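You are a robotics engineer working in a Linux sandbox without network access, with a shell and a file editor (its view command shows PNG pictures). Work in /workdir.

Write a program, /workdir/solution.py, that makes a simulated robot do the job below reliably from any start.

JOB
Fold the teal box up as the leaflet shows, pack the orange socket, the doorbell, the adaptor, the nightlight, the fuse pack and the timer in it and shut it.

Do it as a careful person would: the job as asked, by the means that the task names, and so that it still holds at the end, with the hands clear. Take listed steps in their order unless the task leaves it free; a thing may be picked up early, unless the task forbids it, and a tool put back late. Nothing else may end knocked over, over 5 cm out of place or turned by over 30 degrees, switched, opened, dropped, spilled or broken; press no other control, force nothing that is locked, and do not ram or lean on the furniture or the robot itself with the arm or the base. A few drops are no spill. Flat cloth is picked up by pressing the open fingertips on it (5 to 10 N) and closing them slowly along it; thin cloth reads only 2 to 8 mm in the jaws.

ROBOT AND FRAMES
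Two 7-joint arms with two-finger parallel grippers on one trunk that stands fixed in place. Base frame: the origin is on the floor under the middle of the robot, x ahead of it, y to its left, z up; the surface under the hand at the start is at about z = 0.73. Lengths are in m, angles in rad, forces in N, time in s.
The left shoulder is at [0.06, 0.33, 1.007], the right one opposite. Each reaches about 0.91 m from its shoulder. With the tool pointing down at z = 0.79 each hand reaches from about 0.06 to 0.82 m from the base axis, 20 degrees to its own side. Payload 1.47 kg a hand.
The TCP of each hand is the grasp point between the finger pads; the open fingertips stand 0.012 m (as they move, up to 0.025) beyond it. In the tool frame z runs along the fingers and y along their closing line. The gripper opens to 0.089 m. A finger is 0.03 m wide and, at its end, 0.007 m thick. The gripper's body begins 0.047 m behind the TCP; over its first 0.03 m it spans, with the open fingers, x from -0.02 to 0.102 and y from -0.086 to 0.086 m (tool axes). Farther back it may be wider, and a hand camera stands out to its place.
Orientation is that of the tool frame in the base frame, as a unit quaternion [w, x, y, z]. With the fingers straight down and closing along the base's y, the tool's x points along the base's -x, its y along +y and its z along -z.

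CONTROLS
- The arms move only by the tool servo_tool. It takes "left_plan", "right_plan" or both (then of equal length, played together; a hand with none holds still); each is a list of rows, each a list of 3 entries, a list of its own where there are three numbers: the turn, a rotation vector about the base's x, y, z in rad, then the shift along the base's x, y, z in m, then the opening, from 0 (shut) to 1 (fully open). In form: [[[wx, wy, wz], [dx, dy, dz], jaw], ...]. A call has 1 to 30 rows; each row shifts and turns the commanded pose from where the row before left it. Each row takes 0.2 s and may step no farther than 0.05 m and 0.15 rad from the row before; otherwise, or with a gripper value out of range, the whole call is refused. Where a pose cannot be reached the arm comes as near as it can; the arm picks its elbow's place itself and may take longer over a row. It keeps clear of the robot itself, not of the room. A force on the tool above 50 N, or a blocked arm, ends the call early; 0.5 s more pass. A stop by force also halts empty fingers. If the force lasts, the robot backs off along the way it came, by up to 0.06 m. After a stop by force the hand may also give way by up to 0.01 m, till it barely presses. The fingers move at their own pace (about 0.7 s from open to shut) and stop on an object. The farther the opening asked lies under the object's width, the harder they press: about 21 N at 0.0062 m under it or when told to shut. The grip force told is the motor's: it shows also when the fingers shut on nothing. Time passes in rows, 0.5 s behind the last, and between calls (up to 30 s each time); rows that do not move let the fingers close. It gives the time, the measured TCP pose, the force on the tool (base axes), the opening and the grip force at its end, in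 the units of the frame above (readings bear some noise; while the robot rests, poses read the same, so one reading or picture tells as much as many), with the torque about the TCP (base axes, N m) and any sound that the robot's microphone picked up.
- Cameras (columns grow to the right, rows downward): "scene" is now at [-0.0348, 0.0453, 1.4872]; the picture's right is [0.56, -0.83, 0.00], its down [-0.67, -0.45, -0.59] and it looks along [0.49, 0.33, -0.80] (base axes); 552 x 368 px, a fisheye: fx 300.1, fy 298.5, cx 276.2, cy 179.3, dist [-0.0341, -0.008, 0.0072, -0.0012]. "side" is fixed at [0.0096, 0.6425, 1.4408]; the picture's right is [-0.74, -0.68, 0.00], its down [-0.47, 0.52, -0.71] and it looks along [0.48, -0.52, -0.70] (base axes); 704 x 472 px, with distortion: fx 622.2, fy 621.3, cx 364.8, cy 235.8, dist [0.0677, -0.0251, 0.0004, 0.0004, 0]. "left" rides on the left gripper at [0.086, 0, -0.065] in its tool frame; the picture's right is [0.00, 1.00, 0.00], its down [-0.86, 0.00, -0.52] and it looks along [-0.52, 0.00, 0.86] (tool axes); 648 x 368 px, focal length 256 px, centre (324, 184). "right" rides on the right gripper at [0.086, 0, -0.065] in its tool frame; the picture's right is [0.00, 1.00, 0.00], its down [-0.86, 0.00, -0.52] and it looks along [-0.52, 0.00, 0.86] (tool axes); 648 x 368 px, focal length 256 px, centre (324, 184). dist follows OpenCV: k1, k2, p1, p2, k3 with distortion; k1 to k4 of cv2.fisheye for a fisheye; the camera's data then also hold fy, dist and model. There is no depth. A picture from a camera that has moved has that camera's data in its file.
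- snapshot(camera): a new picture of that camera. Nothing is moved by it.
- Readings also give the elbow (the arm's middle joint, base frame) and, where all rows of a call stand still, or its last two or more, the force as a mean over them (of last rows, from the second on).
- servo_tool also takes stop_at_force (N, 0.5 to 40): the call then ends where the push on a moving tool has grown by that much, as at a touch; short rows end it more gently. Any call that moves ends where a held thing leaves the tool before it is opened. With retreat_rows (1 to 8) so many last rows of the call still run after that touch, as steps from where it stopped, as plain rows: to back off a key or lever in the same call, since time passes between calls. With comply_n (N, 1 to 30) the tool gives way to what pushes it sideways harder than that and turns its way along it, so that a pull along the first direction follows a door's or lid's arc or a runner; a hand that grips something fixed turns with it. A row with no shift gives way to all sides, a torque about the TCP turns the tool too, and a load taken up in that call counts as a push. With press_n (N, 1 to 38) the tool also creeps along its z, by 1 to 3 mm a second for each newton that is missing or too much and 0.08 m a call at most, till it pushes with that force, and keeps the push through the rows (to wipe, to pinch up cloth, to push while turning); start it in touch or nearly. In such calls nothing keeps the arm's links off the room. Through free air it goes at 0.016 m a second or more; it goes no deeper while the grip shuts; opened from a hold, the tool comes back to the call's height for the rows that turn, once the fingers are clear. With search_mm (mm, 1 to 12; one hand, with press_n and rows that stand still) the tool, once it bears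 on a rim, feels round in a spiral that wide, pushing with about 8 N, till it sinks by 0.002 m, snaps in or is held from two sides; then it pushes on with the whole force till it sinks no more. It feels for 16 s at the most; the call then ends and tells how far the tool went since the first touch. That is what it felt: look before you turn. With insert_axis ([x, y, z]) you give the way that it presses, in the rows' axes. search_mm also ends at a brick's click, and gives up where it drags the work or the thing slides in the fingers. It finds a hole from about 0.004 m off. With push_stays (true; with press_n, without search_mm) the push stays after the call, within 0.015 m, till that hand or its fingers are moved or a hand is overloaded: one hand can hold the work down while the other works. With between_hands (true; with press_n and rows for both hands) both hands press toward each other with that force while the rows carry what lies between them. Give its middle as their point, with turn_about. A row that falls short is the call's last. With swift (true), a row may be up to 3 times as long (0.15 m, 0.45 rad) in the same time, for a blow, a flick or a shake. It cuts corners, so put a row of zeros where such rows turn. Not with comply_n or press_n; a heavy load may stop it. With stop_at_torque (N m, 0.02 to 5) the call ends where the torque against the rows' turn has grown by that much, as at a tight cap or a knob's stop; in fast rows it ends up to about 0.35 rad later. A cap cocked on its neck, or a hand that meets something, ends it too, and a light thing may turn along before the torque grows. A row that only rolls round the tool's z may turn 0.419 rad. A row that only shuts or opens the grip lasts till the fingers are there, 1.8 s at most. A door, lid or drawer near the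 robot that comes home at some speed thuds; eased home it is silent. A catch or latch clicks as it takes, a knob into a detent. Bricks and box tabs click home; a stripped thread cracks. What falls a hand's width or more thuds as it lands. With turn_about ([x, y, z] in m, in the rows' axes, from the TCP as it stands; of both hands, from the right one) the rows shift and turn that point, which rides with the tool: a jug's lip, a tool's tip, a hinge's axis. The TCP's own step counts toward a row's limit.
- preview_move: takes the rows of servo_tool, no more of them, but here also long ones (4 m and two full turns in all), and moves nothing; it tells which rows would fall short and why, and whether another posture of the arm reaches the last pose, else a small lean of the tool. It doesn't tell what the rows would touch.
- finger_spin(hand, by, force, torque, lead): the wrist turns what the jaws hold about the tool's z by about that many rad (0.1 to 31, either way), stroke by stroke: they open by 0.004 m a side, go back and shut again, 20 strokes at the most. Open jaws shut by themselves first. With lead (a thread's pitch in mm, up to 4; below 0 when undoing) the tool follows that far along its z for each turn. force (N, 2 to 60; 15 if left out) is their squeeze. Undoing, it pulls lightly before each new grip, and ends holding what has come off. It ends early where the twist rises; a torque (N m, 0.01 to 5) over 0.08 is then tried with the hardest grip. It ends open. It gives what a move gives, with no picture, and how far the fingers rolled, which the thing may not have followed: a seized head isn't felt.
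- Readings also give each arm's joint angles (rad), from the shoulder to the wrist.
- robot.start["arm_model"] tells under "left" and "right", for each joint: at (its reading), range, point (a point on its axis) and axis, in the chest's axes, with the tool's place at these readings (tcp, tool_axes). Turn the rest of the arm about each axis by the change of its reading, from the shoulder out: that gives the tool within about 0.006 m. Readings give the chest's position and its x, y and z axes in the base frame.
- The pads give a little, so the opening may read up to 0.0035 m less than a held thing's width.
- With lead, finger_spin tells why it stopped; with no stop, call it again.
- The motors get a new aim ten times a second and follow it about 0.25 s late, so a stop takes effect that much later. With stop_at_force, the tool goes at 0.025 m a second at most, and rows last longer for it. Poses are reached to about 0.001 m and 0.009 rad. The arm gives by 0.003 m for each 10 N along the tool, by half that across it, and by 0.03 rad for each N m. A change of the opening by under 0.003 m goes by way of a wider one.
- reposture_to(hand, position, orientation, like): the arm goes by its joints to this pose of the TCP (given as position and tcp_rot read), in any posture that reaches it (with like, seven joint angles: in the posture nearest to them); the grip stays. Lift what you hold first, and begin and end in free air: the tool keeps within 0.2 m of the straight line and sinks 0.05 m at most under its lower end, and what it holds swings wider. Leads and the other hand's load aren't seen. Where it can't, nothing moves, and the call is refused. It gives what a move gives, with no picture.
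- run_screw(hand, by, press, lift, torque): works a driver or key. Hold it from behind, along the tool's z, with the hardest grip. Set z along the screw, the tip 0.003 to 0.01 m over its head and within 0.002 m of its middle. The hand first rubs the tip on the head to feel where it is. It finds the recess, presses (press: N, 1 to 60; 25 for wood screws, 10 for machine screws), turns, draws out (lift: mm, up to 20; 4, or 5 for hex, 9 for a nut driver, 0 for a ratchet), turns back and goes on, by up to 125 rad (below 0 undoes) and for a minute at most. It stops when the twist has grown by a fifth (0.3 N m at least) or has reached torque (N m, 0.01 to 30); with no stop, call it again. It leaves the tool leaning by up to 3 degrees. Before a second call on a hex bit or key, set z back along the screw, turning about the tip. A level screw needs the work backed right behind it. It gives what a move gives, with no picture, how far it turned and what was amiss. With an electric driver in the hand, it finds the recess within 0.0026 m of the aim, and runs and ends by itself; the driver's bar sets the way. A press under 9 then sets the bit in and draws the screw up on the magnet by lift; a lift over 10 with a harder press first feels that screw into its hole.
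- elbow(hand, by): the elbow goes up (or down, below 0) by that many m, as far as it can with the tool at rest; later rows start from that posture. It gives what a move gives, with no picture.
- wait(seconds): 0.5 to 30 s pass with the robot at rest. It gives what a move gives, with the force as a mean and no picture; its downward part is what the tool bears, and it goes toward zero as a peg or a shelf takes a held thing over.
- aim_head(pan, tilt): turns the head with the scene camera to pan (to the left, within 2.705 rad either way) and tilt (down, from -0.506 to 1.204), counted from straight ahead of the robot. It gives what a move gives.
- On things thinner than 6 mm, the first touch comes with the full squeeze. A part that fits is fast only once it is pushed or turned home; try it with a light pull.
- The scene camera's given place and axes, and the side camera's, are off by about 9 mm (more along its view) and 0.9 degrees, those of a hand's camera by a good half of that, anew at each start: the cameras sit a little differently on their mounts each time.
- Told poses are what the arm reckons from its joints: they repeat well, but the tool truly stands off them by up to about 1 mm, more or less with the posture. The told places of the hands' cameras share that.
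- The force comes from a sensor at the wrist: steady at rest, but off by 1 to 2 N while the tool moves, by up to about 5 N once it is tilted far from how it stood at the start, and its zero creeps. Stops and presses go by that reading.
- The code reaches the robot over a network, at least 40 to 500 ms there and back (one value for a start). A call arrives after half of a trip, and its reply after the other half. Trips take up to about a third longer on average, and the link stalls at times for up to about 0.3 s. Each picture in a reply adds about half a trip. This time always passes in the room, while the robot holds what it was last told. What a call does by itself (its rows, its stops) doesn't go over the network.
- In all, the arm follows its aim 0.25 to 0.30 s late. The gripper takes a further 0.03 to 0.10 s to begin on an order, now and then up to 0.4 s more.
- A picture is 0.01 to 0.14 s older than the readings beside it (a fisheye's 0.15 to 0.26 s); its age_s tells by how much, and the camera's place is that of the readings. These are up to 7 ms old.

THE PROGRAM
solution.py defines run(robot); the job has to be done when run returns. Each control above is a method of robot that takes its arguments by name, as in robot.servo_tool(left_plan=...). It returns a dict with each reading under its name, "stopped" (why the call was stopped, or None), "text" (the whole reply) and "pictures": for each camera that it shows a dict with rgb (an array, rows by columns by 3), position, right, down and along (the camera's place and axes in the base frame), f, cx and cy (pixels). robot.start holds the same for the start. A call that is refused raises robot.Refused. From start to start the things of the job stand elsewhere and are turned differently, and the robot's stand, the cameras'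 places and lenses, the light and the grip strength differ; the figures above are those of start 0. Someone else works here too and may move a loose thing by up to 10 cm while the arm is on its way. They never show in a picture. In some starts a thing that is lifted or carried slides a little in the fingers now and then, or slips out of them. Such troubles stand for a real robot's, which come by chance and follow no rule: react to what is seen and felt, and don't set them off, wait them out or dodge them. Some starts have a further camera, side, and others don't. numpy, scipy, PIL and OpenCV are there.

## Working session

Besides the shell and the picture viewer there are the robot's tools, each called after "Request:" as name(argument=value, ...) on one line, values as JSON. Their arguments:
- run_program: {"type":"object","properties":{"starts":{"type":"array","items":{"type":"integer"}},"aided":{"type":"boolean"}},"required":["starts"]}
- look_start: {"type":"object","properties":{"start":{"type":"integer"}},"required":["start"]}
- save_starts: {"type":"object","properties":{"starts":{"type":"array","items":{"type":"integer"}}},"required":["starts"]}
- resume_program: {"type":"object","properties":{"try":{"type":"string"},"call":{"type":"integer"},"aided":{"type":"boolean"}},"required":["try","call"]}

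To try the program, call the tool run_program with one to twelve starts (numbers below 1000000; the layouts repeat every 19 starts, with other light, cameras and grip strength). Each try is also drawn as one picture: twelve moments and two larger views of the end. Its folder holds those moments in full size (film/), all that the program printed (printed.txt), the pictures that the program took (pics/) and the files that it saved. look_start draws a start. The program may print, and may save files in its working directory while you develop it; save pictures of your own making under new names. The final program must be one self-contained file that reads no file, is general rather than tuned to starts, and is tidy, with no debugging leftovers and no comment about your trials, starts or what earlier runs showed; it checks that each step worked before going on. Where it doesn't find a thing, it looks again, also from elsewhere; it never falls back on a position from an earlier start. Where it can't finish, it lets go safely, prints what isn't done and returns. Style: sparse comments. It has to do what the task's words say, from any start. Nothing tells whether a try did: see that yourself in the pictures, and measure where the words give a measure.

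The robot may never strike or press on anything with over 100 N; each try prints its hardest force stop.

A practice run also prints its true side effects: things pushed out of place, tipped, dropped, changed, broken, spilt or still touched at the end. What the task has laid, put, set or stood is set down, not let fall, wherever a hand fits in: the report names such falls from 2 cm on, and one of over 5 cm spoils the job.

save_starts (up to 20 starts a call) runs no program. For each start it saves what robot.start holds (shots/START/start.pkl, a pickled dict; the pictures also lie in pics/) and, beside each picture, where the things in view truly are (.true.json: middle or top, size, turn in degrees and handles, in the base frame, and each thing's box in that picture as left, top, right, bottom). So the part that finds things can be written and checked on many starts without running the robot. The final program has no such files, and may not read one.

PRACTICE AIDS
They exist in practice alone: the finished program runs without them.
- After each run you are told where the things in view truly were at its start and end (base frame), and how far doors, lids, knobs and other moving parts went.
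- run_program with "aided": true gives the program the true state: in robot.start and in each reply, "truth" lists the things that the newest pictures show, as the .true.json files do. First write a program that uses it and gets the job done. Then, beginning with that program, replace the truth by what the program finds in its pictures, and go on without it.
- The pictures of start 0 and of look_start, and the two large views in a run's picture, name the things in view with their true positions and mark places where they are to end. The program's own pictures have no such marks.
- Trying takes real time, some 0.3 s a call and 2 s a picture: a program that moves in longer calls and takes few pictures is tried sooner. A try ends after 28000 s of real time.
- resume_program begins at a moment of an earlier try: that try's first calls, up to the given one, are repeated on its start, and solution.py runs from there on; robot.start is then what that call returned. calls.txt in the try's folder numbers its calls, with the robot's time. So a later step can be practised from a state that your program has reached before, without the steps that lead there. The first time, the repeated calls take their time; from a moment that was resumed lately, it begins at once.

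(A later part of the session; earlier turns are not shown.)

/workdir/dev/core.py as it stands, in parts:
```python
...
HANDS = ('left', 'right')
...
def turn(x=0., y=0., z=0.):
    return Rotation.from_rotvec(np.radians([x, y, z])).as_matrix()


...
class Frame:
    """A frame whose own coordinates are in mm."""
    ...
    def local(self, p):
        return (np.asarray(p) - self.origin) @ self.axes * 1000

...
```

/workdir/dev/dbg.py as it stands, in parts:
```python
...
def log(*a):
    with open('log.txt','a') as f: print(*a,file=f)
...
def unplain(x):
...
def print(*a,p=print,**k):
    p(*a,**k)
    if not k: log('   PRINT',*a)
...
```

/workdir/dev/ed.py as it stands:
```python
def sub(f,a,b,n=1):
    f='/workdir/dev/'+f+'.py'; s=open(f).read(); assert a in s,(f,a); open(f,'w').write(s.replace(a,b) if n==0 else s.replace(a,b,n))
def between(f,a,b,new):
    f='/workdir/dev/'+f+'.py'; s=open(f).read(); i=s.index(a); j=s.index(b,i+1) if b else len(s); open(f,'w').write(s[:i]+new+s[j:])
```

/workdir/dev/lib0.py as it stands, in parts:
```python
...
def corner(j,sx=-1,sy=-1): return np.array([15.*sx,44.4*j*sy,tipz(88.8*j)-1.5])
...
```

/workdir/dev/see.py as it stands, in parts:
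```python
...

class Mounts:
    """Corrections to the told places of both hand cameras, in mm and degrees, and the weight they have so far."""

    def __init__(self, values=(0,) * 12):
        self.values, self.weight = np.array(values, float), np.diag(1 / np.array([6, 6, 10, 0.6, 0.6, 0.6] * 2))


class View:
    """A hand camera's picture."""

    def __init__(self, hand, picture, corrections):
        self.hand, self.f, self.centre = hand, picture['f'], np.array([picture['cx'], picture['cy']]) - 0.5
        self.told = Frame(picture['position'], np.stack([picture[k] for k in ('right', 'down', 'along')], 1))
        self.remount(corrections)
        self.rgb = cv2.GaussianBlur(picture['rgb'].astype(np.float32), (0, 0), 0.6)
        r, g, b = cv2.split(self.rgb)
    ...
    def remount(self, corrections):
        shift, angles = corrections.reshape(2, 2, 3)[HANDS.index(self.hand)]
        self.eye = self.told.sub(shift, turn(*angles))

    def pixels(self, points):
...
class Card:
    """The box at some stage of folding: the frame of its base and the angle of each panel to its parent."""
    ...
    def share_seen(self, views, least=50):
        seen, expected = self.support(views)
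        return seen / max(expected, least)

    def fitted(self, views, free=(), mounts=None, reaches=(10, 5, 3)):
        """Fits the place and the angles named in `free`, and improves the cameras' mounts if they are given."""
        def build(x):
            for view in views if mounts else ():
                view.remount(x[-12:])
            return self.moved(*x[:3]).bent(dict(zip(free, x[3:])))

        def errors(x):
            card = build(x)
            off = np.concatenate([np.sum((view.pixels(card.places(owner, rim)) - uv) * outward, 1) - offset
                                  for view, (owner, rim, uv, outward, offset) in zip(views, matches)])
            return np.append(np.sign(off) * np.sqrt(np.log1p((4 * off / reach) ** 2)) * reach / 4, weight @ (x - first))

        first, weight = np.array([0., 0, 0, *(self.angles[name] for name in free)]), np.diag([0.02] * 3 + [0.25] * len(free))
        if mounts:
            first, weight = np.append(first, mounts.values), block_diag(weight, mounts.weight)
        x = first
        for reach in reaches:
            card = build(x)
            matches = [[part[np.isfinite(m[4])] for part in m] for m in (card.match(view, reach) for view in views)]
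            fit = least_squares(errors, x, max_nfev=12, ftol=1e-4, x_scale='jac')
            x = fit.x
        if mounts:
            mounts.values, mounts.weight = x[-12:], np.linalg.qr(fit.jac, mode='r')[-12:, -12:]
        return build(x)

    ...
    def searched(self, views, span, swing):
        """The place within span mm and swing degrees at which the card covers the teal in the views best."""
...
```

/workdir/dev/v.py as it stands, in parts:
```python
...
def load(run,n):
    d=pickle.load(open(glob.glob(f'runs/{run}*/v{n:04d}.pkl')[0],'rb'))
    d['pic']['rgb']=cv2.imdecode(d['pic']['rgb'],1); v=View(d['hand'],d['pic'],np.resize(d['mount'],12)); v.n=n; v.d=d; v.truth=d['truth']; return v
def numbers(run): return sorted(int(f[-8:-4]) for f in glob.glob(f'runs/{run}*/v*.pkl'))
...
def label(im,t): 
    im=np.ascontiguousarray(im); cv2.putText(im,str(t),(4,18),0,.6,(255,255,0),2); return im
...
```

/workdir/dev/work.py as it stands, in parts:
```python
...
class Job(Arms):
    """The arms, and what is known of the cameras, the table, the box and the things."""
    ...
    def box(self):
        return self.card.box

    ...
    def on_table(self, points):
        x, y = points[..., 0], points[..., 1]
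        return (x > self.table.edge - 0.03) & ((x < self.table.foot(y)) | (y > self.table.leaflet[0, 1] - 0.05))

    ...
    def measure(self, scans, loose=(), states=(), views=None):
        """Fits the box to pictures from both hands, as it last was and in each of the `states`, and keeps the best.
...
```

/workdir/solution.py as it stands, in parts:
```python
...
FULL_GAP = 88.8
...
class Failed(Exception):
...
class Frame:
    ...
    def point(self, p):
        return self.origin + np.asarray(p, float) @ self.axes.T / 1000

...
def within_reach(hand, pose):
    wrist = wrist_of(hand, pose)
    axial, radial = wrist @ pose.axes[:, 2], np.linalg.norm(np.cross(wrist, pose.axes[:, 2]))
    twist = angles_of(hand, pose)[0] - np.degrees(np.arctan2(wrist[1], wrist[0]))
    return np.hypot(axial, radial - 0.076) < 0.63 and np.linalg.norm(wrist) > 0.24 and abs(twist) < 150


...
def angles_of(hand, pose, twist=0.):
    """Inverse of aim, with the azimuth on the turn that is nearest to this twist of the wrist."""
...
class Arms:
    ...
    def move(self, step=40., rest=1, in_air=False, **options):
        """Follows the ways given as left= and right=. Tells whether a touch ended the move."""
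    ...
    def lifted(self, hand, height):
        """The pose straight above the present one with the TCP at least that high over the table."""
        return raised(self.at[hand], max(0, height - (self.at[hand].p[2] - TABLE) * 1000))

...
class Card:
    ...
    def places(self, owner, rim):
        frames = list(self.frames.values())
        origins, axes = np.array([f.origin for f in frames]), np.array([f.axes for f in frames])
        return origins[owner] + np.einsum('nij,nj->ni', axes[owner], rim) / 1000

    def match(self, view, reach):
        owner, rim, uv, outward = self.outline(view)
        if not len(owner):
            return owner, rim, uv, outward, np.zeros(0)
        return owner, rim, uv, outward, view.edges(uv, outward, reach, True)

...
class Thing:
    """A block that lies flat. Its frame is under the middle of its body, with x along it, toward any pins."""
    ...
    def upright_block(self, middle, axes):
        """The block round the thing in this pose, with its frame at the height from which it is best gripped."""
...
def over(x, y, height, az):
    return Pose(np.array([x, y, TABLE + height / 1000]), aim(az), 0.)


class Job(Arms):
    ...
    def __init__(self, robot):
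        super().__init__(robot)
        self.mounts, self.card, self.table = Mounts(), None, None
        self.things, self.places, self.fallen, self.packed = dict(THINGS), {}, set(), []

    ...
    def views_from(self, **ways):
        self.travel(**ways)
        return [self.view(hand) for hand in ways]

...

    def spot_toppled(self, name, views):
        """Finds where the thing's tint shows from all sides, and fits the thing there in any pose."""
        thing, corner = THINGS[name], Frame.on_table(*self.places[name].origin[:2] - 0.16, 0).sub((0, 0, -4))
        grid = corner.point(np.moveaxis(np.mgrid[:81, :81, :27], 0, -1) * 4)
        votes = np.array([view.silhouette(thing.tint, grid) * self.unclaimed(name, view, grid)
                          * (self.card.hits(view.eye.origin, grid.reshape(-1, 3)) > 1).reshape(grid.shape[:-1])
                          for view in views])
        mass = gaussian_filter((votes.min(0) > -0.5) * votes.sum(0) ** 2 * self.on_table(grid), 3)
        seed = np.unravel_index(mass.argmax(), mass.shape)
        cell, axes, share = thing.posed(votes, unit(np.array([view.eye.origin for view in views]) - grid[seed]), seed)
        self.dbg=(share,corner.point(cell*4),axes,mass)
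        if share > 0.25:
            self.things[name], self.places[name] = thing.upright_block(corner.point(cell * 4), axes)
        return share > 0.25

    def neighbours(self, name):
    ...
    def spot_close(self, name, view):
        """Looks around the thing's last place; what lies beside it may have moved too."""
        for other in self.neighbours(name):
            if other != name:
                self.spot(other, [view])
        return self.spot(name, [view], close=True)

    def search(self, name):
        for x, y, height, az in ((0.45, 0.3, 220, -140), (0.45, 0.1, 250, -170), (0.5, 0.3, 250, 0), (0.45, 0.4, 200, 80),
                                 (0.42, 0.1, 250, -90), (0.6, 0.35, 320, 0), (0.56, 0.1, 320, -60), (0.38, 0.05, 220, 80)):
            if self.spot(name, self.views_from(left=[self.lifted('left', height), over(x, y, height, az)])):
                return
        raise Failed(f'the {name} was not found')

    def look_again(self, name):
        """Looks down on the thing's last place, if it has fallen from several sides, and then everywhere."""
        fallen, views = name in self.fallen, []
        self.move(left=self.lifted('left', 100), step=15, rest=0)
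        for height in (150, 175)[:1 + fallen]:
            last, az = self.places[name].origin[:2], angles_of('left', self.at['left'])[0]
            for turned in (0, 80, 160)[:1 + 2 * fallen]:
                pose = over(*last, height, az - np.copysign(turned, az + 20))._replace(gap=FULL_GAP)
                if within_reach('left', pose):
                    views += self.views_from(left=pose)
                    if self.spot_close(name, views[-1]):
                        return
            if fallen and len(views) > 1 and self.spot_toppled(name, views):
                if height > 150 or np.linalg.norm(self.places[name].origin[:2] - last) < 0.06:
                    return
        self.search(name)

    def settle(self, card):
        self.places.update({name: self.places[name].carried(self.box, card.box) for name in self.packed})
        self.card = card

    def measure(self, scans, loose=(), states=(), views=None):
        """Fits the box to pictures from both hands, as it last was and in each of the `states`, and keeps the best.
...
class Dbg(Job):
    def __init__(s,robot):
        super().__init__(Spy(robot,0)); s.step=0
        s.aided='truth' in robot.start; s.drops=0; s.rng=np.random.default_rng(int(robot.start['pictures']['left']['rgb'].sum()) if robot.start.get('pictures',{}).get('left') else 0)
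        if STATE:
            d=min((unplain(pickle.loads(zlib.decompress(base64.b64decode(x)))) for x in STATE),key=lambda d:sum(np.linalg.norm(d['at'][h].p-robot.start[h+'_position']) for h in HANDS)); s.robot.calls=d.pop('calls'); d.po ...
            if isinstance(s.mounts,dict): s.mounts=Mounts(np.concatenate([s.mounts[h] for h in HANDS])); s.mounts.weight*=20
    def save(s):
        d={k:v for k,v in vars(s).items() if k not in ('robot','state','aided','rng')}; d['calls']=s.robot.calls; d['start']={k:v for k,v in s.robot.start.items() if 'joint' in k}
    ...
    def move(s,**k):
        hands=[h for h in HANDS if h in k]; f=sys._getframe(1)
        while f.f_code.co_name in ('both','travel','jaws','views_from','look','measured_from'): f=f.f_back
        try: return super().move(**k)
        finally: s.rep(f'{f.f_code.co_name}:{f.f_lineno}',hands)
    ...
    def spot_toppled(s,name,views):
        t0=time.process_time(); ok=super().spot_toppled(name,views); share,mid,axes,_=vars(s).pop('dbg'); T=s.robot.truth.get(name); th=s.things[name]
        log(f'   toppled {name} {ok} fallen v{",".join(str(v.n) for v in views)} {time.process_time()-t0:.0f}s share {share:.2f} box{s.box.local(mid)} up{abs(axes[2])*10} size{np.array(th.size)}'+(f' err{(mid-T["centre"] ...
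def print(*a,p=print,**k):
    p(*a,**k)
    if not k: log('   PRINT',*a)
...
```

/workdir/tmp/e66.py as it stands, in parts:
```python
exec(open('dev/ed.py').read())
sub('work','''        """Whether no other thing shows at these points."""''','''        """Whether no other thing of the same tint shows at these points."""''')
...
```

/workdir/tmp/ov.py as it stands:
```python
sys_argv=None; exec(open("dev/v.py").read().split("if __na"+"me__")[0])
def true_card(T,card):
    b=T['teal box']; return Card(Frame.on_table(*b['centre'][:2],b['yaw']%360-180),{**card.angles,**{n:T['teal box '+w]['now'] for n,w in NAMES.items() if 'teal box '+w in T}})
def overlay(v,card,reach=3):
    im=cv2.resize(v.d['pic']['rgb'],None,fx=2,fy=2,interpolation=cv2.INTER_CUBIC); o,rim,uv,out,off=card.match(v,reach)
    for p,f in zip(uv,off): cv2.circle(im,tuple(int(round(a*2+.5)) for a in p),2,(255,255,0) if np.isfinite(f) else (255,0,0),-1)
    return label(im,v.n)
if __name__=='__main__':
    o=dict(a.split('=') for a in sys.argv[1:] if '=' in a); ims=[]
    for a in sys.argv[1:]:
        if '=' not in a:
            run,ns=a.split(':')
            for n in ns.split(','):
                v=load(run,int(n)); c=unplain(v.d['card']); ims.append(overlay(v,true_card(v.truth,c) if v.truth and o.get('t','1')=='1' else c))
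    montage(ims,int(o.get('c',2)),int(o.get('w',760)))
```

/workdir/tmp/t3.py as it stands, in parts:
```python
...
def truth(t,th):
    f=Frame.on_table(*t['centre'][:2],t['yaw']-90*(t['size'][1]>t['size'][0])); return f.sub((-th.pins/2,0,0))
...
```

View /workdir/tmp/a.png

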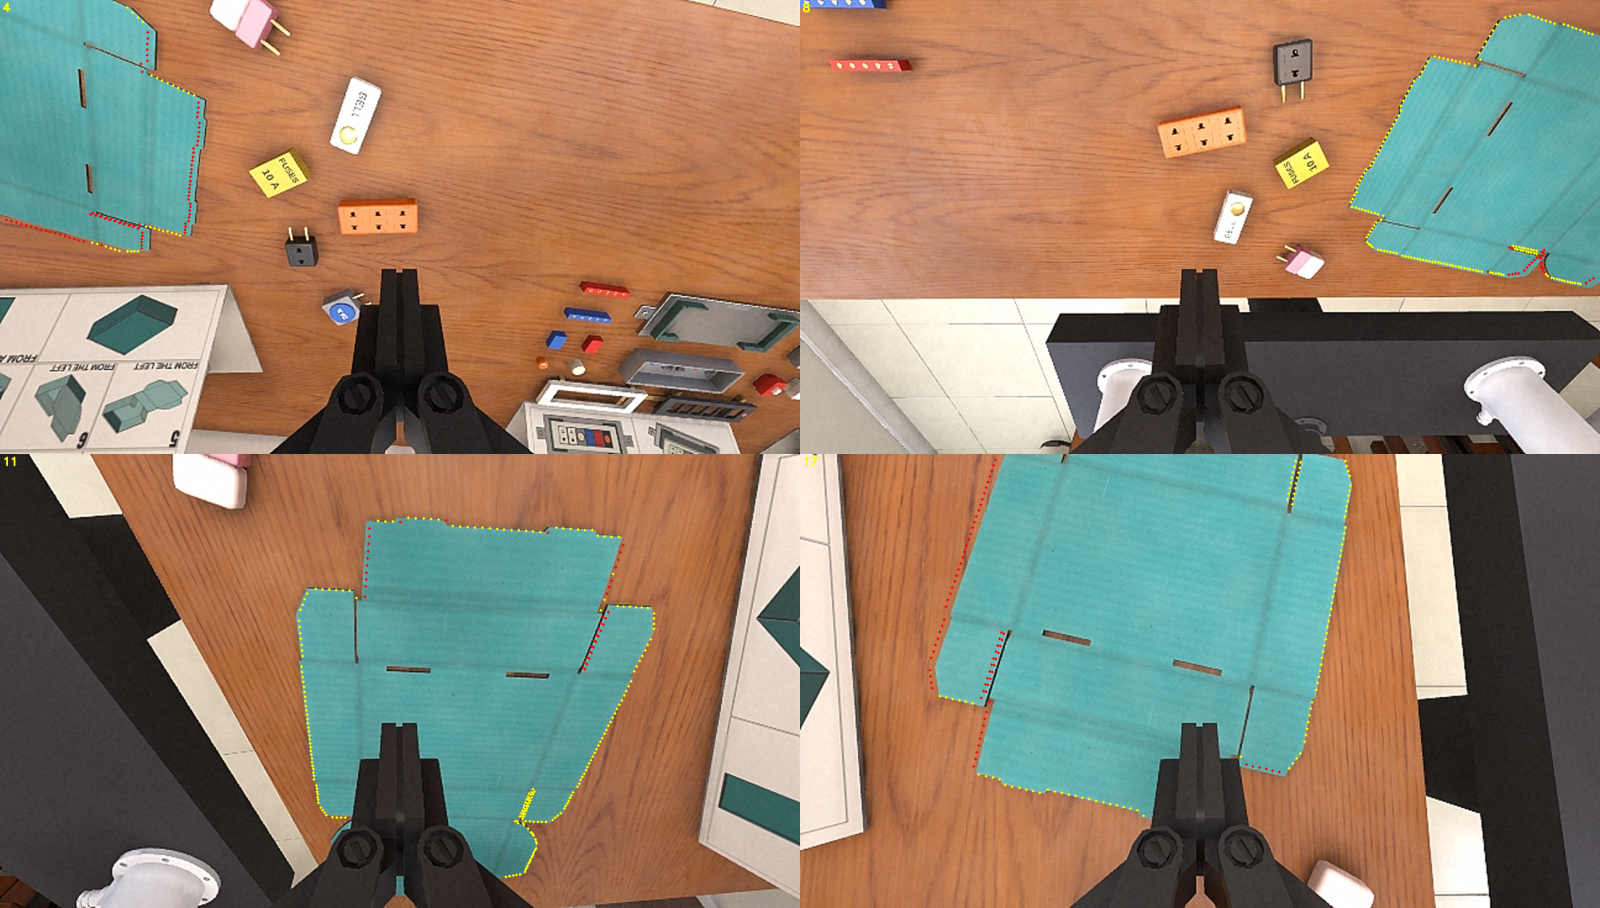

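```bash
cd /workdir && mkdir -p tmp/bak065 && cp dev/*.py tmp/bak065/ && python3 - <<'E'
exec(open('dev/ed.py').read())
between('see','class Mounts:','class View:','''class Mounts:
    """Corrections to the told places of both hand cameras, in mm and degrees, and the weight they have so far.
    Each camera has a shift and a turn on its hand, and a smaller one that comes from the arm."""

    def __init__(self, values=(0,) * 24):
        spread = np.array([(6, 6, 10), (0.6,) * 3, (PS,) * 3, (PT,) * 3] * 2)
        self.values, self.weight = np.array(values, float), np.diag(1 / spread.ravel())


''')
sub('see','''        shift, angles = corrections.reshape(2, 2, 3)[HANDS.index(self.hand)]
        self.eye = self.told.sub(shift, turn(*angles))
''','''        shift, angles, arm_shift, arm_angles = corrections.reshape(2, 4, 3)[HANDS.index(self.hand)]
        told = Frame(self.told.origin + arm_shift / 1000, turn(*arm_angles) @ self.told.axes)
        self.eye = told.sub(shift, turn(*angles))
''')
sub('see','view.remount(x[-12:])','view.remount(x[-24:])')
sub('see',"x[-12:], np.linalg.qr(fit.jac, mode='r')[-12:, -12:]","x[-24:], np.linalg.qr(fit.jac, mode='r')[-24:, -24:]")
s=open('dev/v.py').read()
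s=s.replace("np.resize(d['mount'],12)","d['mount']").replace("    d['pic']['rgb']=cv2","    if len(d['mount'])<24: d['mount']=np.hstack([np.resize(d['mount'],12).reshape(2,6),np.zeros((2,6))]).ravel()\n    d['pic']['rgb']=cv2")
open('dev/v.py','w').write(s)
E
cat dev/ed.py; grep -n "class View" -B3 dev/see.py
cat > tmp/t62.py <<'E'
import os
os.environ['OMP_NUM_THREADS']='1'; os.environ['OPENBLAS_NUM_THREADS']='1'
exec(open("tmp/ov.py").read().split("\nif __name")[0])
cv2.setNumThreads(1)
PS,PT=float(sys.argv[1]),float(sys.argv[2]); allE=[]
for run in sys.argv[3:]:
    t0=time.time(); ns=numbers(run)[:8]; views=[load(run,k) for k in ns]
    for v in views: v.remount(np.zeros(24))
    card = Card(Frame.on_table(0.45, -0.1, 0)).searched(views[:4], 170, 180).searched(views[:4], 24, 6)
    m=Mounts(); card=card.fitted(views[:6],mounts=m,reaches=(14,8,4,2))
    for v in views: v.remount(m.values)
    m=Mounts(m.values); card=card.fitted(views,mounts=m,reaches=(4,3,2)); out=f'{run} {card.share_seen(views):.2f} '; E=[]
    last=[int(l.split()[-3]) for l in open(f'runs/{run}/log.txt') if l.startswith('== 9 ')][0]
    fs=[f for f in sorted(glob.glob(f'runs/{run}/m*.pkl')) if int(f[-8:-4])<=last]
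    for f in fs[:1]+fs[2:3]+fs[-1:]:
        d=pickle.load(open(f,'rb')); views=[load(run,k) for k in d['views']]
        for v in views: v.remount(m.values)
        j=Job.__new__(Job); j.card=unplain(d['card']); j.places={}; j.packed=[]; j.mounts=m
        j.measure(d['scans'],d['loose'],d.get('states',()),views); true=true_card(views[-1].truth,j.card)
        e=true.box.local(j.box.origin)[:2]; out+=f'{e}{j.card.share_seen(views):.2f} '
    allE.append(e); print(out,m.values.reshape(2,4,3)[:,2:].ravel(),f'{time.time()-t0:.0f}s',flush=True)
print(PS,PT,'rms',np.sqrt((np.array(allE)**2).mean(0))*10,'mean',np.mean(allE,0)*10)
E
R="064_start128 062_start97 063_start117 058_start93 062_start100 062_start94 064_start126 058_start89 063_start107 064_start122"
(python3 tmp/t62.py 0.01 0.002 $R > tmp/o1 2>&1 &  python3 tmp/t62.py 0.7 0.15 $R > tmp/o2 2>&1; wait); cut -c1-75 tmp/o1; cat tmp/o2
```

```text
def sub(f,a,b,n=1):
    f='/workdir/dev/'+f+'.py'; s=open(f).read(); assert a in s,(f,a); open(f,'w').write(s.replace(a,b) if n==0 else s.replace(a,b,n))
def between(f,a,b,new):
    f='/workdir/dev/'+f+'.py'; s=open(f).read(); i=s.index(a); j=s.index(b,i+1) if b else len(s); open(f,'w').write(s[:i]+new+s[j:])
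24-        self.values, self.weight = np.array(values, float), np.diag(1 / spread.ravel())
25-
26-
27:class View:
064_start128 0.83 [-0.   3.9]0.72 [-0.1  4.3]0.81 [0.3 4.2]0.77  [ 0. -0. -
062_start97 0.88 [0.  3.8]0.71 [1.5 3.2]0.88 [0.9 2.9]0.84  [-0. -0.  0. -0
063_start117 0.90 [-0.1  2.4]0.82 [0.3 2.5]0.96 [-0.2  2.6]0.86  [ 0. -0.  
058_start93 0.87 [-0.2  2.6]0.75 [0.6 3. ]0.88 [0.1 2. ]0.81  [ 0. -0.  0. 
062_start100 0.90 [-0.5  1.6]0.79 [0.1 1.5]0.95 [-0.4  1.5]0.90  [-0. -0.  
062_start94 0.90 [0.7 2.6]0.77 [0.1 1.9]0.92 [-0.1  1.4]0.90  [ 0. -0.  0. 
064_start126 0.85 [ 0.  -1.3]0.79 [-0.1 -0.3]0.93 [ 0.3 -1.3]0.88  [ 0.  0.
058_start89 0.85 [ 0.3 -1.8]0.78 [-0.7 -1.4]0.88 [ 0.9 -1.3]0.79  [-0.  0. 
063_start107 0.89 [-1.3  0.7]0.80 [-0.9  0.4]0.93 [-1.4  0.8]0.88  [ 0. -0.
064_start122 0.89 [1.7 0. ]0.82 [ 0.3 -0.2]0.99 [ 1.3 -0.3]0.91  [-0. -0. -
0.01 0.002 rms [ 7.5 21.2] mean [ 1.6 12.5]
064_start128 0.91 [-0.2  0.3]0.79 [-0.3  0.8]0.91 [0.3 0.8]0.90  [ 0.2 -1.1 -1.5 -0.  -0.1 -0.  -0.2  1.1  0.9  0.   0.1 -0.1] 8s
062_start97 0.90 [-0.   1.9]0.77 [0.8 1.4]0.89 [0.4 1.5]0.88  [-0.3 -0.5 -0.9 -0.   0.2  0.   0.3  0.5  0.6  0.1  0.  -0.1] 7s
063_start117 0.92 [-0.3  0.4]0.85 [0.1 0.5]0.97 [-0.3  0.9]0.92  [ 0.2 -0.4 -1.  -0.2 -0.   0.1 -0.2  0.4  1.  -0.   0.1 -0.1] 7s
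058_start93 0.88 [-0.4  0.7]0.78 [0.7 1. ]0.93 [-0.2  0.5]0.87  [ 0.2 -0.6 -1.1 -0.1  0.   0.1 -0.2  0.6  1.  -0.   0.1 -0. ] 7s
062_start100 0.91 [-0.9  0.4]0.80 [-0.6  0.2]0.96 [-0.9  0.8]0.90  [ 0.1 -0.1 -0.  -0.2  0.2  0.  -0.1  0.1 -0.1 -0.   0.1 -0.1] 7s
062_start94 0.90 [0.2 1.2]0.78 [-0.2  0.4]0.92 [-0.6  1.1]0.88  [-0.1 -0.5 -0.4 -0.1  0.1  0.1  0.1  0.5  0.4 -0.   0.1  0. ] 8s
064_start126 0.85 [-0.3 -0.3]0.79 [-0.6  0.8]0.93 [-0.  -0.2]0.87  [ 0.1  0.  -0.5  0.2  0.  -0.1 -0.1 -0.   0.4  0.1  0.1  0. ] 8s
058_start89 0.85 [ 0.3 -0.2]0.77 [-0.2  0.2]0.89 [0.8 0.6]0.84  [-0.4  0.4 -1.   0.1 -0.1 -0.1  0.4 -0.4  0.4  0.2  0.1 -0. ] 8s
063_start107 0.90 [-0.7  0.1]0.82 [-0.2 -0.4]0.93 [-0.9  0.7]0.88  [ 0.7 -0.5  0.6  0.  -0.1 -0.1 -0.7  0.5 -0.   0.  -0.1 -0.1] 7s
064_start122 0.89 [1.1 0.2]0.82 [-0.1 -0.1]0.99 [ 0.8 -0.1]0.91  [-0.4  0.2 -0.5 -0.   0.1 -0.   0.4 -0.2  0.   0.1  0.1  0.1] 7s
0.7 0.15 rms [5.9 8.3] mean [-0.5  6.7]
```

```bash
cd /workdir && R="064_start128 062_start97 063_start117 058_start93 062_start100 062_start94 064_start126 058_start89 063_start107 064_start122"
(python3 tmp/t62.py 1.2 0.25 $R > tmp/o1 2>&1 &  python3 tmp/t62.py 1.2 0.1 $R > tmp/o2 2>&1; wait); cut -c1-62 tmp/o1; cut -c1-62 tmp/o2
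```

```text
064_start128 0.90 [-0.2  0.4]0.79 [-0.3  0.9]0.91 [0.3 1. ]0.9
062_start97 0.90 [-0.  2.]0.77 [0.8 1.5]0.89 [0.4 1.6]0.88  [-
063_start117 0.92 [-0.3  0.6]0.85 [0.1 0.7]0.98 [-0.3  1.1]0.9
058_start93 0.88 [-0.4  0.9]0.78 [0.7 1.2]0.92 [-0.2  0.7]0.87
062_start100 0.91 [-1.   0.4]0.80 [-0.6  0.2]0.96 [-0.9  0.8]0
062_start94 0.90 [0.2 1.2]0.78 [-0.3  0.4]0.92 [-0.6  1.2]0.88
064_start126 0.85 [-0.4 -0.3]0.79 [-0.6  0.8]0.93 [-0.  -0.1]0
058_start89 0.85 [ 0.2 -0.2]0.77 [-0.2  0.3]0.89 [0.8 0.6]0.84
063_start107 0.89 [-0.7  0. ]0.82 [-0.2 -0.4]0.93 [-0.8  0.7]0
064_start122 0.89 [1.1 0.2]0.82 [-0.1 -0. ]0.99 [ 0.8 -0.1]0.9
1.2 0.25 rms [5.8 9. ] mean [-0.6  7.4]
064_start128 0.91 [-0.2  0.4]0.79 [-0.3  0.9]0.91 [0.3 1. ]0.9
062_start97 0.90 [0. 2.]0.77 [0.8 1.5]0.89 [0.5 1.6]0.88  [-0.
063_start117 0.92 [-0.2  0.6]0.85 [0.1 0.7]0.98 [-0.3  1.1]0.9
058_start93 0.88 [-0.4  0.9]0.78 [0.6 1.2]0.91 [-0.2  0.7]0.87
062_start100 0.91 [-0.9  0.5]0.80 [-0.6  0.2]0.96 [-0.8  0.8]0
062_start94 0.90 [0.2 1.3]0.78 [-0.3  0.5]0.92 [-0.6  1.2]0.88
064_start126 0.85 [-0.4 -0.3]0.79 [-0.6  0.7]0.93 [-0.  -0.2]0
058_start89 0.85 [ 0.3 -0.3]0.78 [-0.1  0.2]0.88 [0.8 0.5]0.84
063_start107 0.90 [-0.7 -0. ]0.82 [-0.3 -0.4]0.93 [-0.9  0.7]0
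064_start122 0.89 [1.1 0.2]0.82 [-0.1 -0. ]0.99 [ 0.8 -0.1]0.9
1.2 0.1 rms [6.  9.1] mean [-0.5  7.4]
```

```bash
cd /workdir && cat tmp/t50.py; W=190 dev/lg 064_start118 'fuse|FORCED|PRINT|==' | sed -n 18,50p
```

```text
exec(open('tmp/t40.py').read().split("\nif __name")[0].replace("\\nif __name","\\nif __na"+"me")) if 0 else None
exec(open('dev/v.py').read().split("\nif __name")[0].replace('def label(','def lab('))
import time
def job_from(run,step):
    d=unplain(pickle.load(open(glob.glob(f'runs/{run}*/state{step}.pkl')[0],'rb'))); j=Job.__new__(Job); vars(j).update(d); return j
ims=[]
for a in sys.argv[1:]:
    run,name,ns=a.split(':'); name=[n for n in THINGS if n.startswith(name)][0]; vs=[load(run,int(n)) for n in ns.split(',')]
    j=job_from(run,2); j.card=unplain(vs[0].d['card']); j.places=unplain(vs[0].d['places'])
    t=time.time(); ok=j.spot_toppled(name,vs); merit,mid,axes,hull=j.dbg; T=vs[-1].truth[name]
    print(a,ok,round(merit,2),f'{time.time()-t:.1f}s','err',(mid-T['centre'])*1000,'z',T['centre'][2],'up',abs(axes[2])*10,np.array(j.things[name].size),round(j.places[name].yaw),T['yaw'],np.array(T['size'])*1000,(hull>.5).sum())
    C=np.array(list(product((-.5,.5),repeat=3)))
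    for v in vs[:3]:
        im=cv2.resize(v.d['pic']['rgb'],None,fx=2,fy=2); uv=v.pixels(mid+(C*THINGS[name].size)@axes.T/1000)*2+.5
        for p in range(8):
            for q in range(p):
                if abs(C[p]-C[q]).sum()==1: cv2.line(im,tuple(uv[p].astype(int)),tuple(uv[q].astype(int)),(255,0,255),1)
        c=np.clip(uv.mean(0),(160,130),(1296-160,736-130)).astype(int); ims.append(lab(im[c[1]-130:c[1]+130,c[0]-160:c[0]+160],v.n))
    ims+=[ims[0]*0]*(-len(ims)%3)
montage(ims,6 if len(ims)>12 else 3)
== 12 fold the flap call 274 t 665
== 13 turn the box call 288 t 706
== 14 pack the things call 299 t 738
   spot fuse pack True [563.8 364.5] 0 err [-1.2  0.5] 0
   spot fuse pack True [563.5 364.4] 0 err [-1.5  0.4] 0
   spot fuse pack True [564.  364.5] 0 err [-1.   0.5] 0
   spot fuse pack True [564.  364.4] 0 err [-1.   0.4] 0
   FORCED DROP 393
   spot fuse pack False fallen v396 0s up 
   spot fuse pack False fallen v398 0s up 
   spot fuse pack False fallen v400 0s up 
   toppled fuse pack True fallen v396,398,400 1s share 0.41 box[107.9  15.7  14.5] up[ 0.1 10.   0.9] size[50.5 23.  32.7] err[-0.2 -1.3 -2.5]
   spot fuse pack False fallen v414 0s BLOT 54x23 
   spot fuse pack False fallen v416 0s BLOT 54x23 
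   toppled fuse pack True fallen v414,416 1s share 0.84 box[ 324.9 -122.9   14.2] up[0.1 9.9 1.1] size[50.3 23.7 32.5] err[-1.9  0.5 -2.8]
   FORCED DROP 427
   spot fuse pack False fallen v431 0s up 
   spot fuse pack True fallen v433 0s up MOVED 34 [551.6 350.2] -0 err [ 0.5 -1.2] 4 z10/17
   spot fuse pack False fallen v435 0s up 
   spot fuse pack False fallen v438 0s up 
   spot fuse pack True fallen v440 0s up [551.9 348.1] 0 err [-0.   0.9] 4 z10/17
   spot fuse pack False fallen v442 0s up 
   spot fuse pack False fallen v445 0s up 
   spot fuse pack True fallen v447 0s up [551.9 348.1] 0 err [0.  0.9] 4 z10/17
   spot fuse pack False fallen v449 0s up 
   spot fuse pack False fallen v452 0s up 
   spot fuse pack True fallen v454 0s up [551.7 348.1] 0 err [0.2 0.9] 4 z10/17
   spot fuse pack False fallen v456 0s up 
   spot fuse pack False fallen v459 0s up 
   spot fuse pack True fallen v461 0s up [551.6 348.2] 0 err [0.4 0.8] 4 z10/17
   spot fuse pack False fallen v463 0s up 
   spot fuse pack False fallen v466 0s up 
   spot fuse pack True fallen v468 0s up [552. 348.] 0 err [-0.1  1. ] 4 z10/17
```

```bash
cd /workdir && sed -i 's/(PS,) \* 3, (PT,) \* 3/(0.7,) * 3, (0.15,) * 3/' dev/see.py && W=170 dev/lg 064_start122 'fuse|FORCED|PRINT' | sed -n 4,40p; W=170 dev/lg 064_start124 'adaptor|FORCED|PRINT' | sed -n 4,50p
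```

```text
   spot fuse pack True [475.3 287.5] 95 err [-0.6 -1.3] 0
   FORCED DROP 362
   spot fuse pack False fallen v365 1s up 
   spot fuse pack True fallen v367 0s up MOVED 32 [374.4  68.9] -1 tray[69.6  6.2  3. ] err [ 2.6 -1.7] -73 z13/20
   spot fuse pack True fallen v369 0s up [375.7  70.2] -1 tray[70.9  4.9  3. ] err [ 4.2 -2.5] -73 z13/20
   spot fuse pack True fallen v371 0s up [375.8  69.1] -7 tray[69.8  4.8  3. ] err [ 3.2 -3. ] -79 z13/20
   spot fuse pack True fallen v378 0s up MOVED 20 [357.3  62.5] 11 tray[63.2 23.3  3. ] err [-0.5 -0.3] -81 z13/20
   spot fuse pack True fallen v380 0s up [356.   69.4] 10 tray[70.1 24.7  3. ] err [6.5 0.8] -82 z13/20
   spot fuse pack False fallen v382 0s up 
   spot fuse pack True fallen v385 0s up [356.5  62.7] -169 tray[63.4 24.1  3. ] err [-0.3  0.5] -81 z13/20
   spot fuse pack True fallen v387 0s up [356.2  69.6] 10 tray[70.3 24.4  3. ] err [6.6 0.6] -82 z13/20
   spot fuse pack False fallen v394 0s up 
   spot fuse pack False fallen v397 0s up 
   spot fuse pack False fallen v399 0s up 
   spot fuse pack False fallen v401 0s up 
   toppled fuse pack True fallen v397,399,401 1s share 0.37 box[64.1 51.6 20.8] up[0.2 9.8 1.8] size[50.6 25.6 38.9] err[-3.   1.4  0.8]
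   spot fuse pack False fallen v413 0s BLOT 51x26 
   spot fuse pack False fallen v415 0s BLOT 51x26 
   spot fuse pack False fallen v417 0s BLOT 51x26 
   toppled fuse pack True fallen v413,415,417 1s share 0.50 box[69.7 49.7 23.9] up[0.7 9.9 1.5] size[52.5 25.  40.1] err[-1.1  0.1  3.9]
   FORCED DROP 450
   FORCED DROP 464
   PRINT Trouble while trying to tuck the flap in: the flap does not go in
   PRINT Trouble while trying to tuck the flap in: the flap does not go in
   PRINT Trouble while trying to tuck the flap in: the flap does not go in
   PRINT Trouble while trying to tuck the flap in: the flap does not go in
   spot adaptor True [680.7 133.3] -144 err [ 1.8 -0.2] 1
   spot adaptor True [684.7 350.3] -180 err [ 1.3 -0.3] 0
   spot adaptor True [685.8 350.5] 179 err [ 0.2 -0.5] -1
   spot adaptor True [685.5 350.8] 180 err [ 0.5 -0.8] -0
   FORCED DROP 357
   FORCED DROP 406
   spot adaptor True [685.3 350.4] 180 err [ 0.7 -0.4] -0
   spot adaptor True [685.5 350.5] 180 err [ 0.5 -0.5] -0
   FORCED DROP 459
   spot adaptor False fallen v462 1s up 
   spot adaptor False fallen v464 1s up 
   spot adaptor False fallen v466 1s up 
   toppled adaptor False fallen v462,464,466 1s share 0.10 box[52.1 12.7 15.1] up[10.   0.1  1. ] size[36 34 20] err[ -0.4  -1.2 -14.9]
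   spot adaptor False fallen v468 1s up 
   spot adaptor False fallen v470 1s up 
   spot adaptor True fallen v472 0s up MOVED 42 [367.5  60.4] 93 tray[61.7 12.9  3. ] err [17.4  0.2] 1 z13/30
   spot adaptor False fallen v474 1s up 
   spot adaptor False fallen v477 1s up 
   spot adaptor False fallen v479 1s up 
   spot adaptor False fallen v481 1s up 
   toppled adaptor False fallen v477,479,481 1s share 0.15 box[55.3 12.2 14.6] up[10.   0.1  0.4] size[36 34 20] err[  0.1   2.  -15.4]
   spot adaptor False fallen v483 1s up 
   spot adaptor False fallen v485 1s up 
   spot adaptor False fallen v487 1s up 
   toppled adaptor False fallen v477,479,481,483,485,487 2s share 0.13 box[54.3 12.  14.4] up[10.   0.1  0.1] size[36 34 20] err[  0.3   1.  -15.6]
   spot adaptor False fallen v490 1s up 
   spot adaptor False fallen v492 1s up 
   spot adaptor False fallen v495 0s up 
   spot adaptor False fallen v497 1s up 
   spot adaptor False fallen v500 1s up 
   spot adaptor False fallen v505 1s up 
   spot adaptor False fallen v507 1s up 
   spot adaptor False fallen v510 1s up 
   PRINT Trouble while trying to pack the things: the adaptor was not found
   spot adaptor False fallen v525 1s up 
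   spot adaptor False fallen v528 1s up 
   spot adaptor False fallen v530 1s up 
   spot adaptor False fallen v532 1s up 
   toppled adaptor False fallen v528,530,532 1s share 0.13 box[54.7 11.6 14.5] up[10.   0.1  0.1] size[36 34 20] err[  0.4   1.1 -15.5]
   spot adaptor False fallen v534 1s up 
   spot adaptor False fallen v536 1s up 
   spot adaptor True fallen v538 1s up [367.4  54.2] 95 tray[55.8 12.6  3. ] err [11.2  0.6] 3 z13/30
   spot adaptor False fallen v540 1s up 
   spot adaptor False fallen v543 1s up 
   spot adaptor False fallen v545 1s up 
   spot adaptor False fallen v547 1s up 
   toppled adaptor False fallen v543,545,547 1s share 0.14 box[53.6 12.3 14.8] up[10.   0.   0.9] size[36 34 20] err[ -0.3   0.  -15.2]
```

```bash
cd /workdir && python3 tmp/t50.py 064_start124:adaptor:462,464,466 064_start121:adaptor:378,381,384 064_start118:fuse:431,433,435 064_start122:fuse:365,367
```

```text
064_start124:adaptor:462,464,466 False 0.1 1.1s err [ -0.4  -1.2 -14.9] z 0.76 up [10.   0.1  1. ] [36 34 20] 180 -178.0 [34. 54. 20.] 965
064_start121:adaptor:378,381,384 False 0.24 1.1s err [-0.4 12.1 -0.3] z 0.747 up [9.9 1.3 1. ] [36 34 20] 90 -100.0 [34. 54. 20.] 1688
064_start118:fuse:431,433,435 True 0.73 0.9s err [-2.3  0.7 -3.4] z 0.747 up [ 0.  10.   0.4] [50.2 21.2 31.1] -179 -94.0 [34. 50. 20.] 3638
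064_start122:fuse:365,367 True 0.75 0.7s err [0.1 0.7 1.9] z 0.75 up [0.2 9.8 2.1] [50.6 26.6 39.1] 178 162.0 [34. 50. 20.] 2389
```

View /workdir/tmp/a.png

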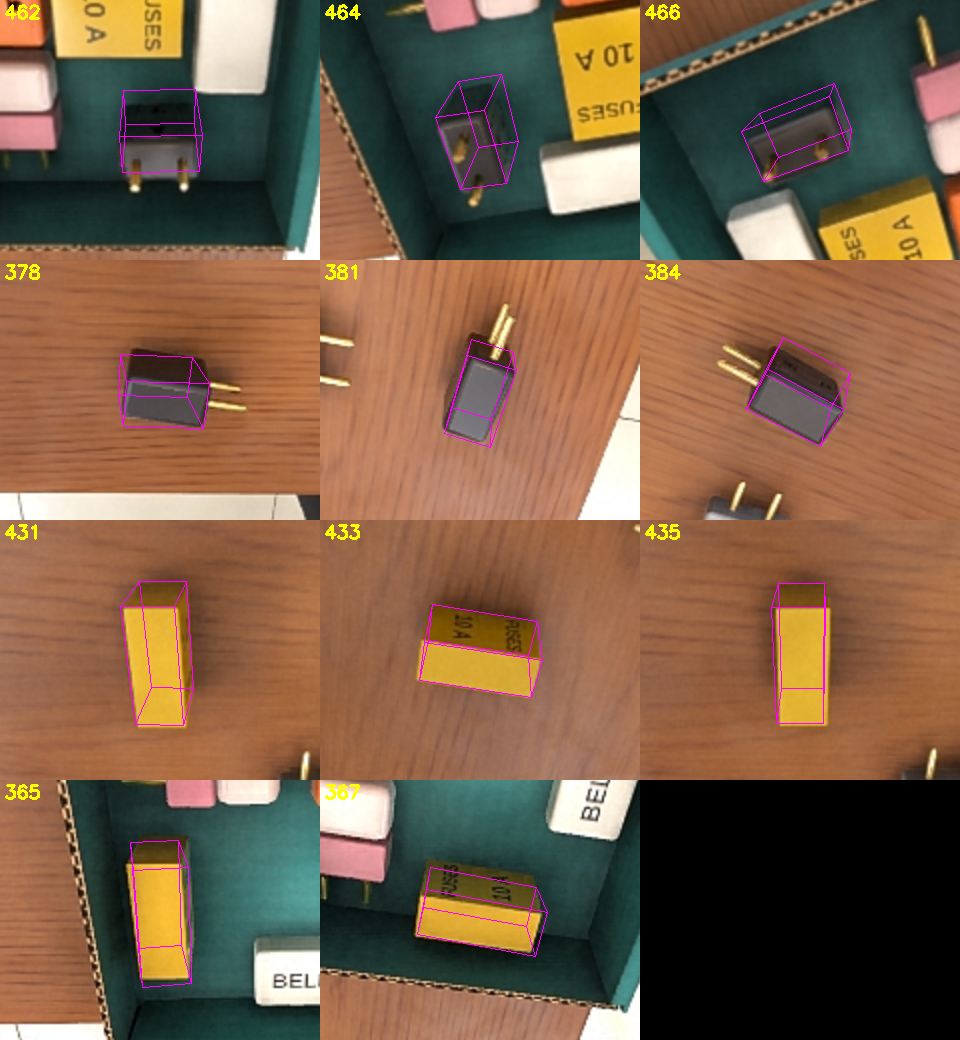

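```bash
cd /workdir && python3 - <<'E'
exec(open('dev/ed.py').read())
sub('work','''    def spot_toppled(self, name, views):
        """Finds where the thing's tint shows from all sides, and fits the thing there in any pose."""
''','''    def spot_toppled(self, name, views, seemed_flat):
        """Finds where the thing's tint shows from all sides, and fits the thing there in any pose."""
''')
sub('work','''        self.dbg=(share,corner.point(cell*4),axes,mass)
        if share > 0.25:
            self.things[name], self.places[name] = thing.upright_block(corner.point(cell * 4), axes)
        return share > 0.25
''','''        if share > 0.05 and not (seemed_flat and abs(axes[2, 2]) > 0.8):
            self.things[name], self.places[name] = thing.upright_block(corner.point(cell * 4), axes)
        return seemed_flat or share > 0.05
''')
between('work','    def look_again(','    def settle(','''    def look_again(self, name):
        """Looks down on the thing's last place, if it has fallen from several sides, and then everywhere."""
        fallen, views, seen = name in self.fallen, [], []
        self.looks_left -= 1
        if self.looks_left < 0:
            raise Failed(f'the {name} is lost time and again')
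        self.move(left=self.lifted('left', 100), step=15, rest=0)
        for height in (150, 175)[:1 + fallen]:
            last, az = self.places[name].origin[:2], angles_of('left', self.at['left'])[0]
            for turned in (0, 80, 160)[:1 + 2 * fallen]:
                pose = over(*last, height, az - np.copysign(turned, az + 20))._replace(gap=FULL_GAP)
                if within_reach('left', pose):
                    views += self.views_from(left=pose)
                    seen.append(self.spot_close(name, views[-1]))
            if len(seen) > fallen and all(seen):
                return
            if len(views) > 1 and self.spot_toppled(name, views, any(seen)):
                if height > 150 or np.linalg.norm(self.places[name].origin[:2] - last) < 0.06:
                    return
        self.search(name)

''')
sub('work',"        self.mounts, self.card, self.table = Mounts(), None, None\n","        self.mounts, self.card, self.table, self.looks_left = Mounts(), None, None, 60\n")
between('dbg','    def spot_toppled(','def print(','''    def spot_toppled(s,name,views,flat):
        keep=Thing.posed; got=[]
        def posed(*a): got.append(keep(*a)); return got[-1]
        Thing.posed=posed; corner=Frame.on_table(*s.places[name].origin[:2] - 0.16, 0).sub((0, 0, -4))
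        t0=time.process_time(); ok=super().spot_toppled(name,views,flat); Thing.posed=keep; cell,axes,share=got[0]; mid=corner.point(cell*4); T=s.robot.truth.get(name); th=s.things[name]
        log(f'   toppled {name} {ok} flat {flat}->{th.flat} fallen v{",".join(str(v.n) for v in views)} {time.process_time()-t0:.0f}s share {share:.2f} box{s.box.local(mid)} up{abs(axes[2])*10} size{np.array(th.size)}'+(f' err{(mid-T["centre"])*1000}' if T else '')); return ok
''')
sub('dbg',"            if isinstance(s.mounts,dict): s.mounts=Mounts(np.concatenate([s.mounts[h] for h in HANDS])); s.mounts.weight*=20\n","            if len(s.mounts.values)<24: s.mounts=Mounts(np.hstack([s.mounts.values.reshape(2,6),np.zeros((2,6))]).ravel()); s.mounts.weight*=20\n")
E
cat > tmp/t63.py <<'E'
# replays flat sightings + 3-D fit on stored view sets of fallen things
exec(open('dev/v.py').read().split("\nif __name")[0].replace('def label(','def lab('))
import re
def job_from(run,step):
    d=unplain(pickle.load(open(glob.glob(f'runs/{run}*/state{step}.pkl')[0],'rb'))); j=Job.__new__(Job); vars(j).update(d); return j
keep=Thing.posed; got=[]
def posed(*a): got.append(keep(*a)); return got[-1]
Thing.posed=posed
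for f in sorted(glob.glob('runs/064*/log.txt')):
    run=f.split('/')[1]; n=0
    for l in open(f):
        m=re.match(r'   toppled (.*) (True|False) fallen v([\d,]+) \d+s share (\S+) .*up\[(.*?)\].* err(.*)',l)
        if m and n<6: n+=1; print(run,m.group(1),m.group(2),m.group(3),m.group(4),m.group(5),m.group(6))
E
python3 tmp/t63.py; dev/mk && python3 -c "
import solution"
```

```text
064_start118 fuse pack True 396,398,400 0.41  0.1 10.   0.9 [-0.2 -1.3 -2.5]
064_start118 fuse pack True 414,416 0.84 0.1 9.9 1.1 [-1.9  0.5 -2.8]
064_start121 adaptor True 360,362,364 0.40 0.2 9.6 2.9 [-1.8 -6.3 -8.6]
064_start121 adaptor False 378,381,384 0.24 9.9 1.3 1.  [-0.4 12.1 -0.3]
064_start121 adaptor True 378,381,384,386,388,390 0.25 9.5 2.4 2.2 [ 0.4 14.4  2. ]
064_start122 fuse pack True 397,399,401 0.37 0.2 9.8 1.8 [-3.   1.4  0.8]
064_start122 fuse pack True 413,415,417 0.50 0.7 9.9 1.5 [-1.1  0.1  3.9]
064_start123 nightlight True 303,305,307 0.36  0.5 10.   0.  [ 8.6 -2.9 -2.9]
064_start124 adaptor False 462,464,466 0.10 10.   0.1  1.  [ -0.4  -1.2 -14.9]
064_start124 adaptor False 477,479,481 0.15 10.   0.1  0.4 [  0.1   2.  -15.4]
064_start124 adaptor False 477,479,481,483,485,487 0.13 10.   0.1  0.1 [  0.3   1.  -15.6]
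064_start124 adaptor False 528,530,532 0.13 10.   0.1  0.1 [  0.4   1.1 -15.5]
064_start124 adaptor False 543,545,547 0.14 10.   0.   0.9 [ -0.3   0.  -15.2]
064_start124 adaptor False 543,545,547,549,551,553 0.15 10.   0.   0.3 [ -0.6  -0.5 -15.6]
064_start127 nightlight True 335,337,340 0.61 10.   0.1  0.8 [-1.4 -8.8 -0.2]
```

```bash
cd /workdir && head -c 60 solution.py && tail -n 5 solution.py | cut -c1-40
```

```text
TRAYDROPS=0
BOXDROPS=0
TEST_TUMBLE=0
DROPS=0
import re
from STATE=[]
UNTIL=99
TRUST=0
PEEK=0
TRIES=2
```

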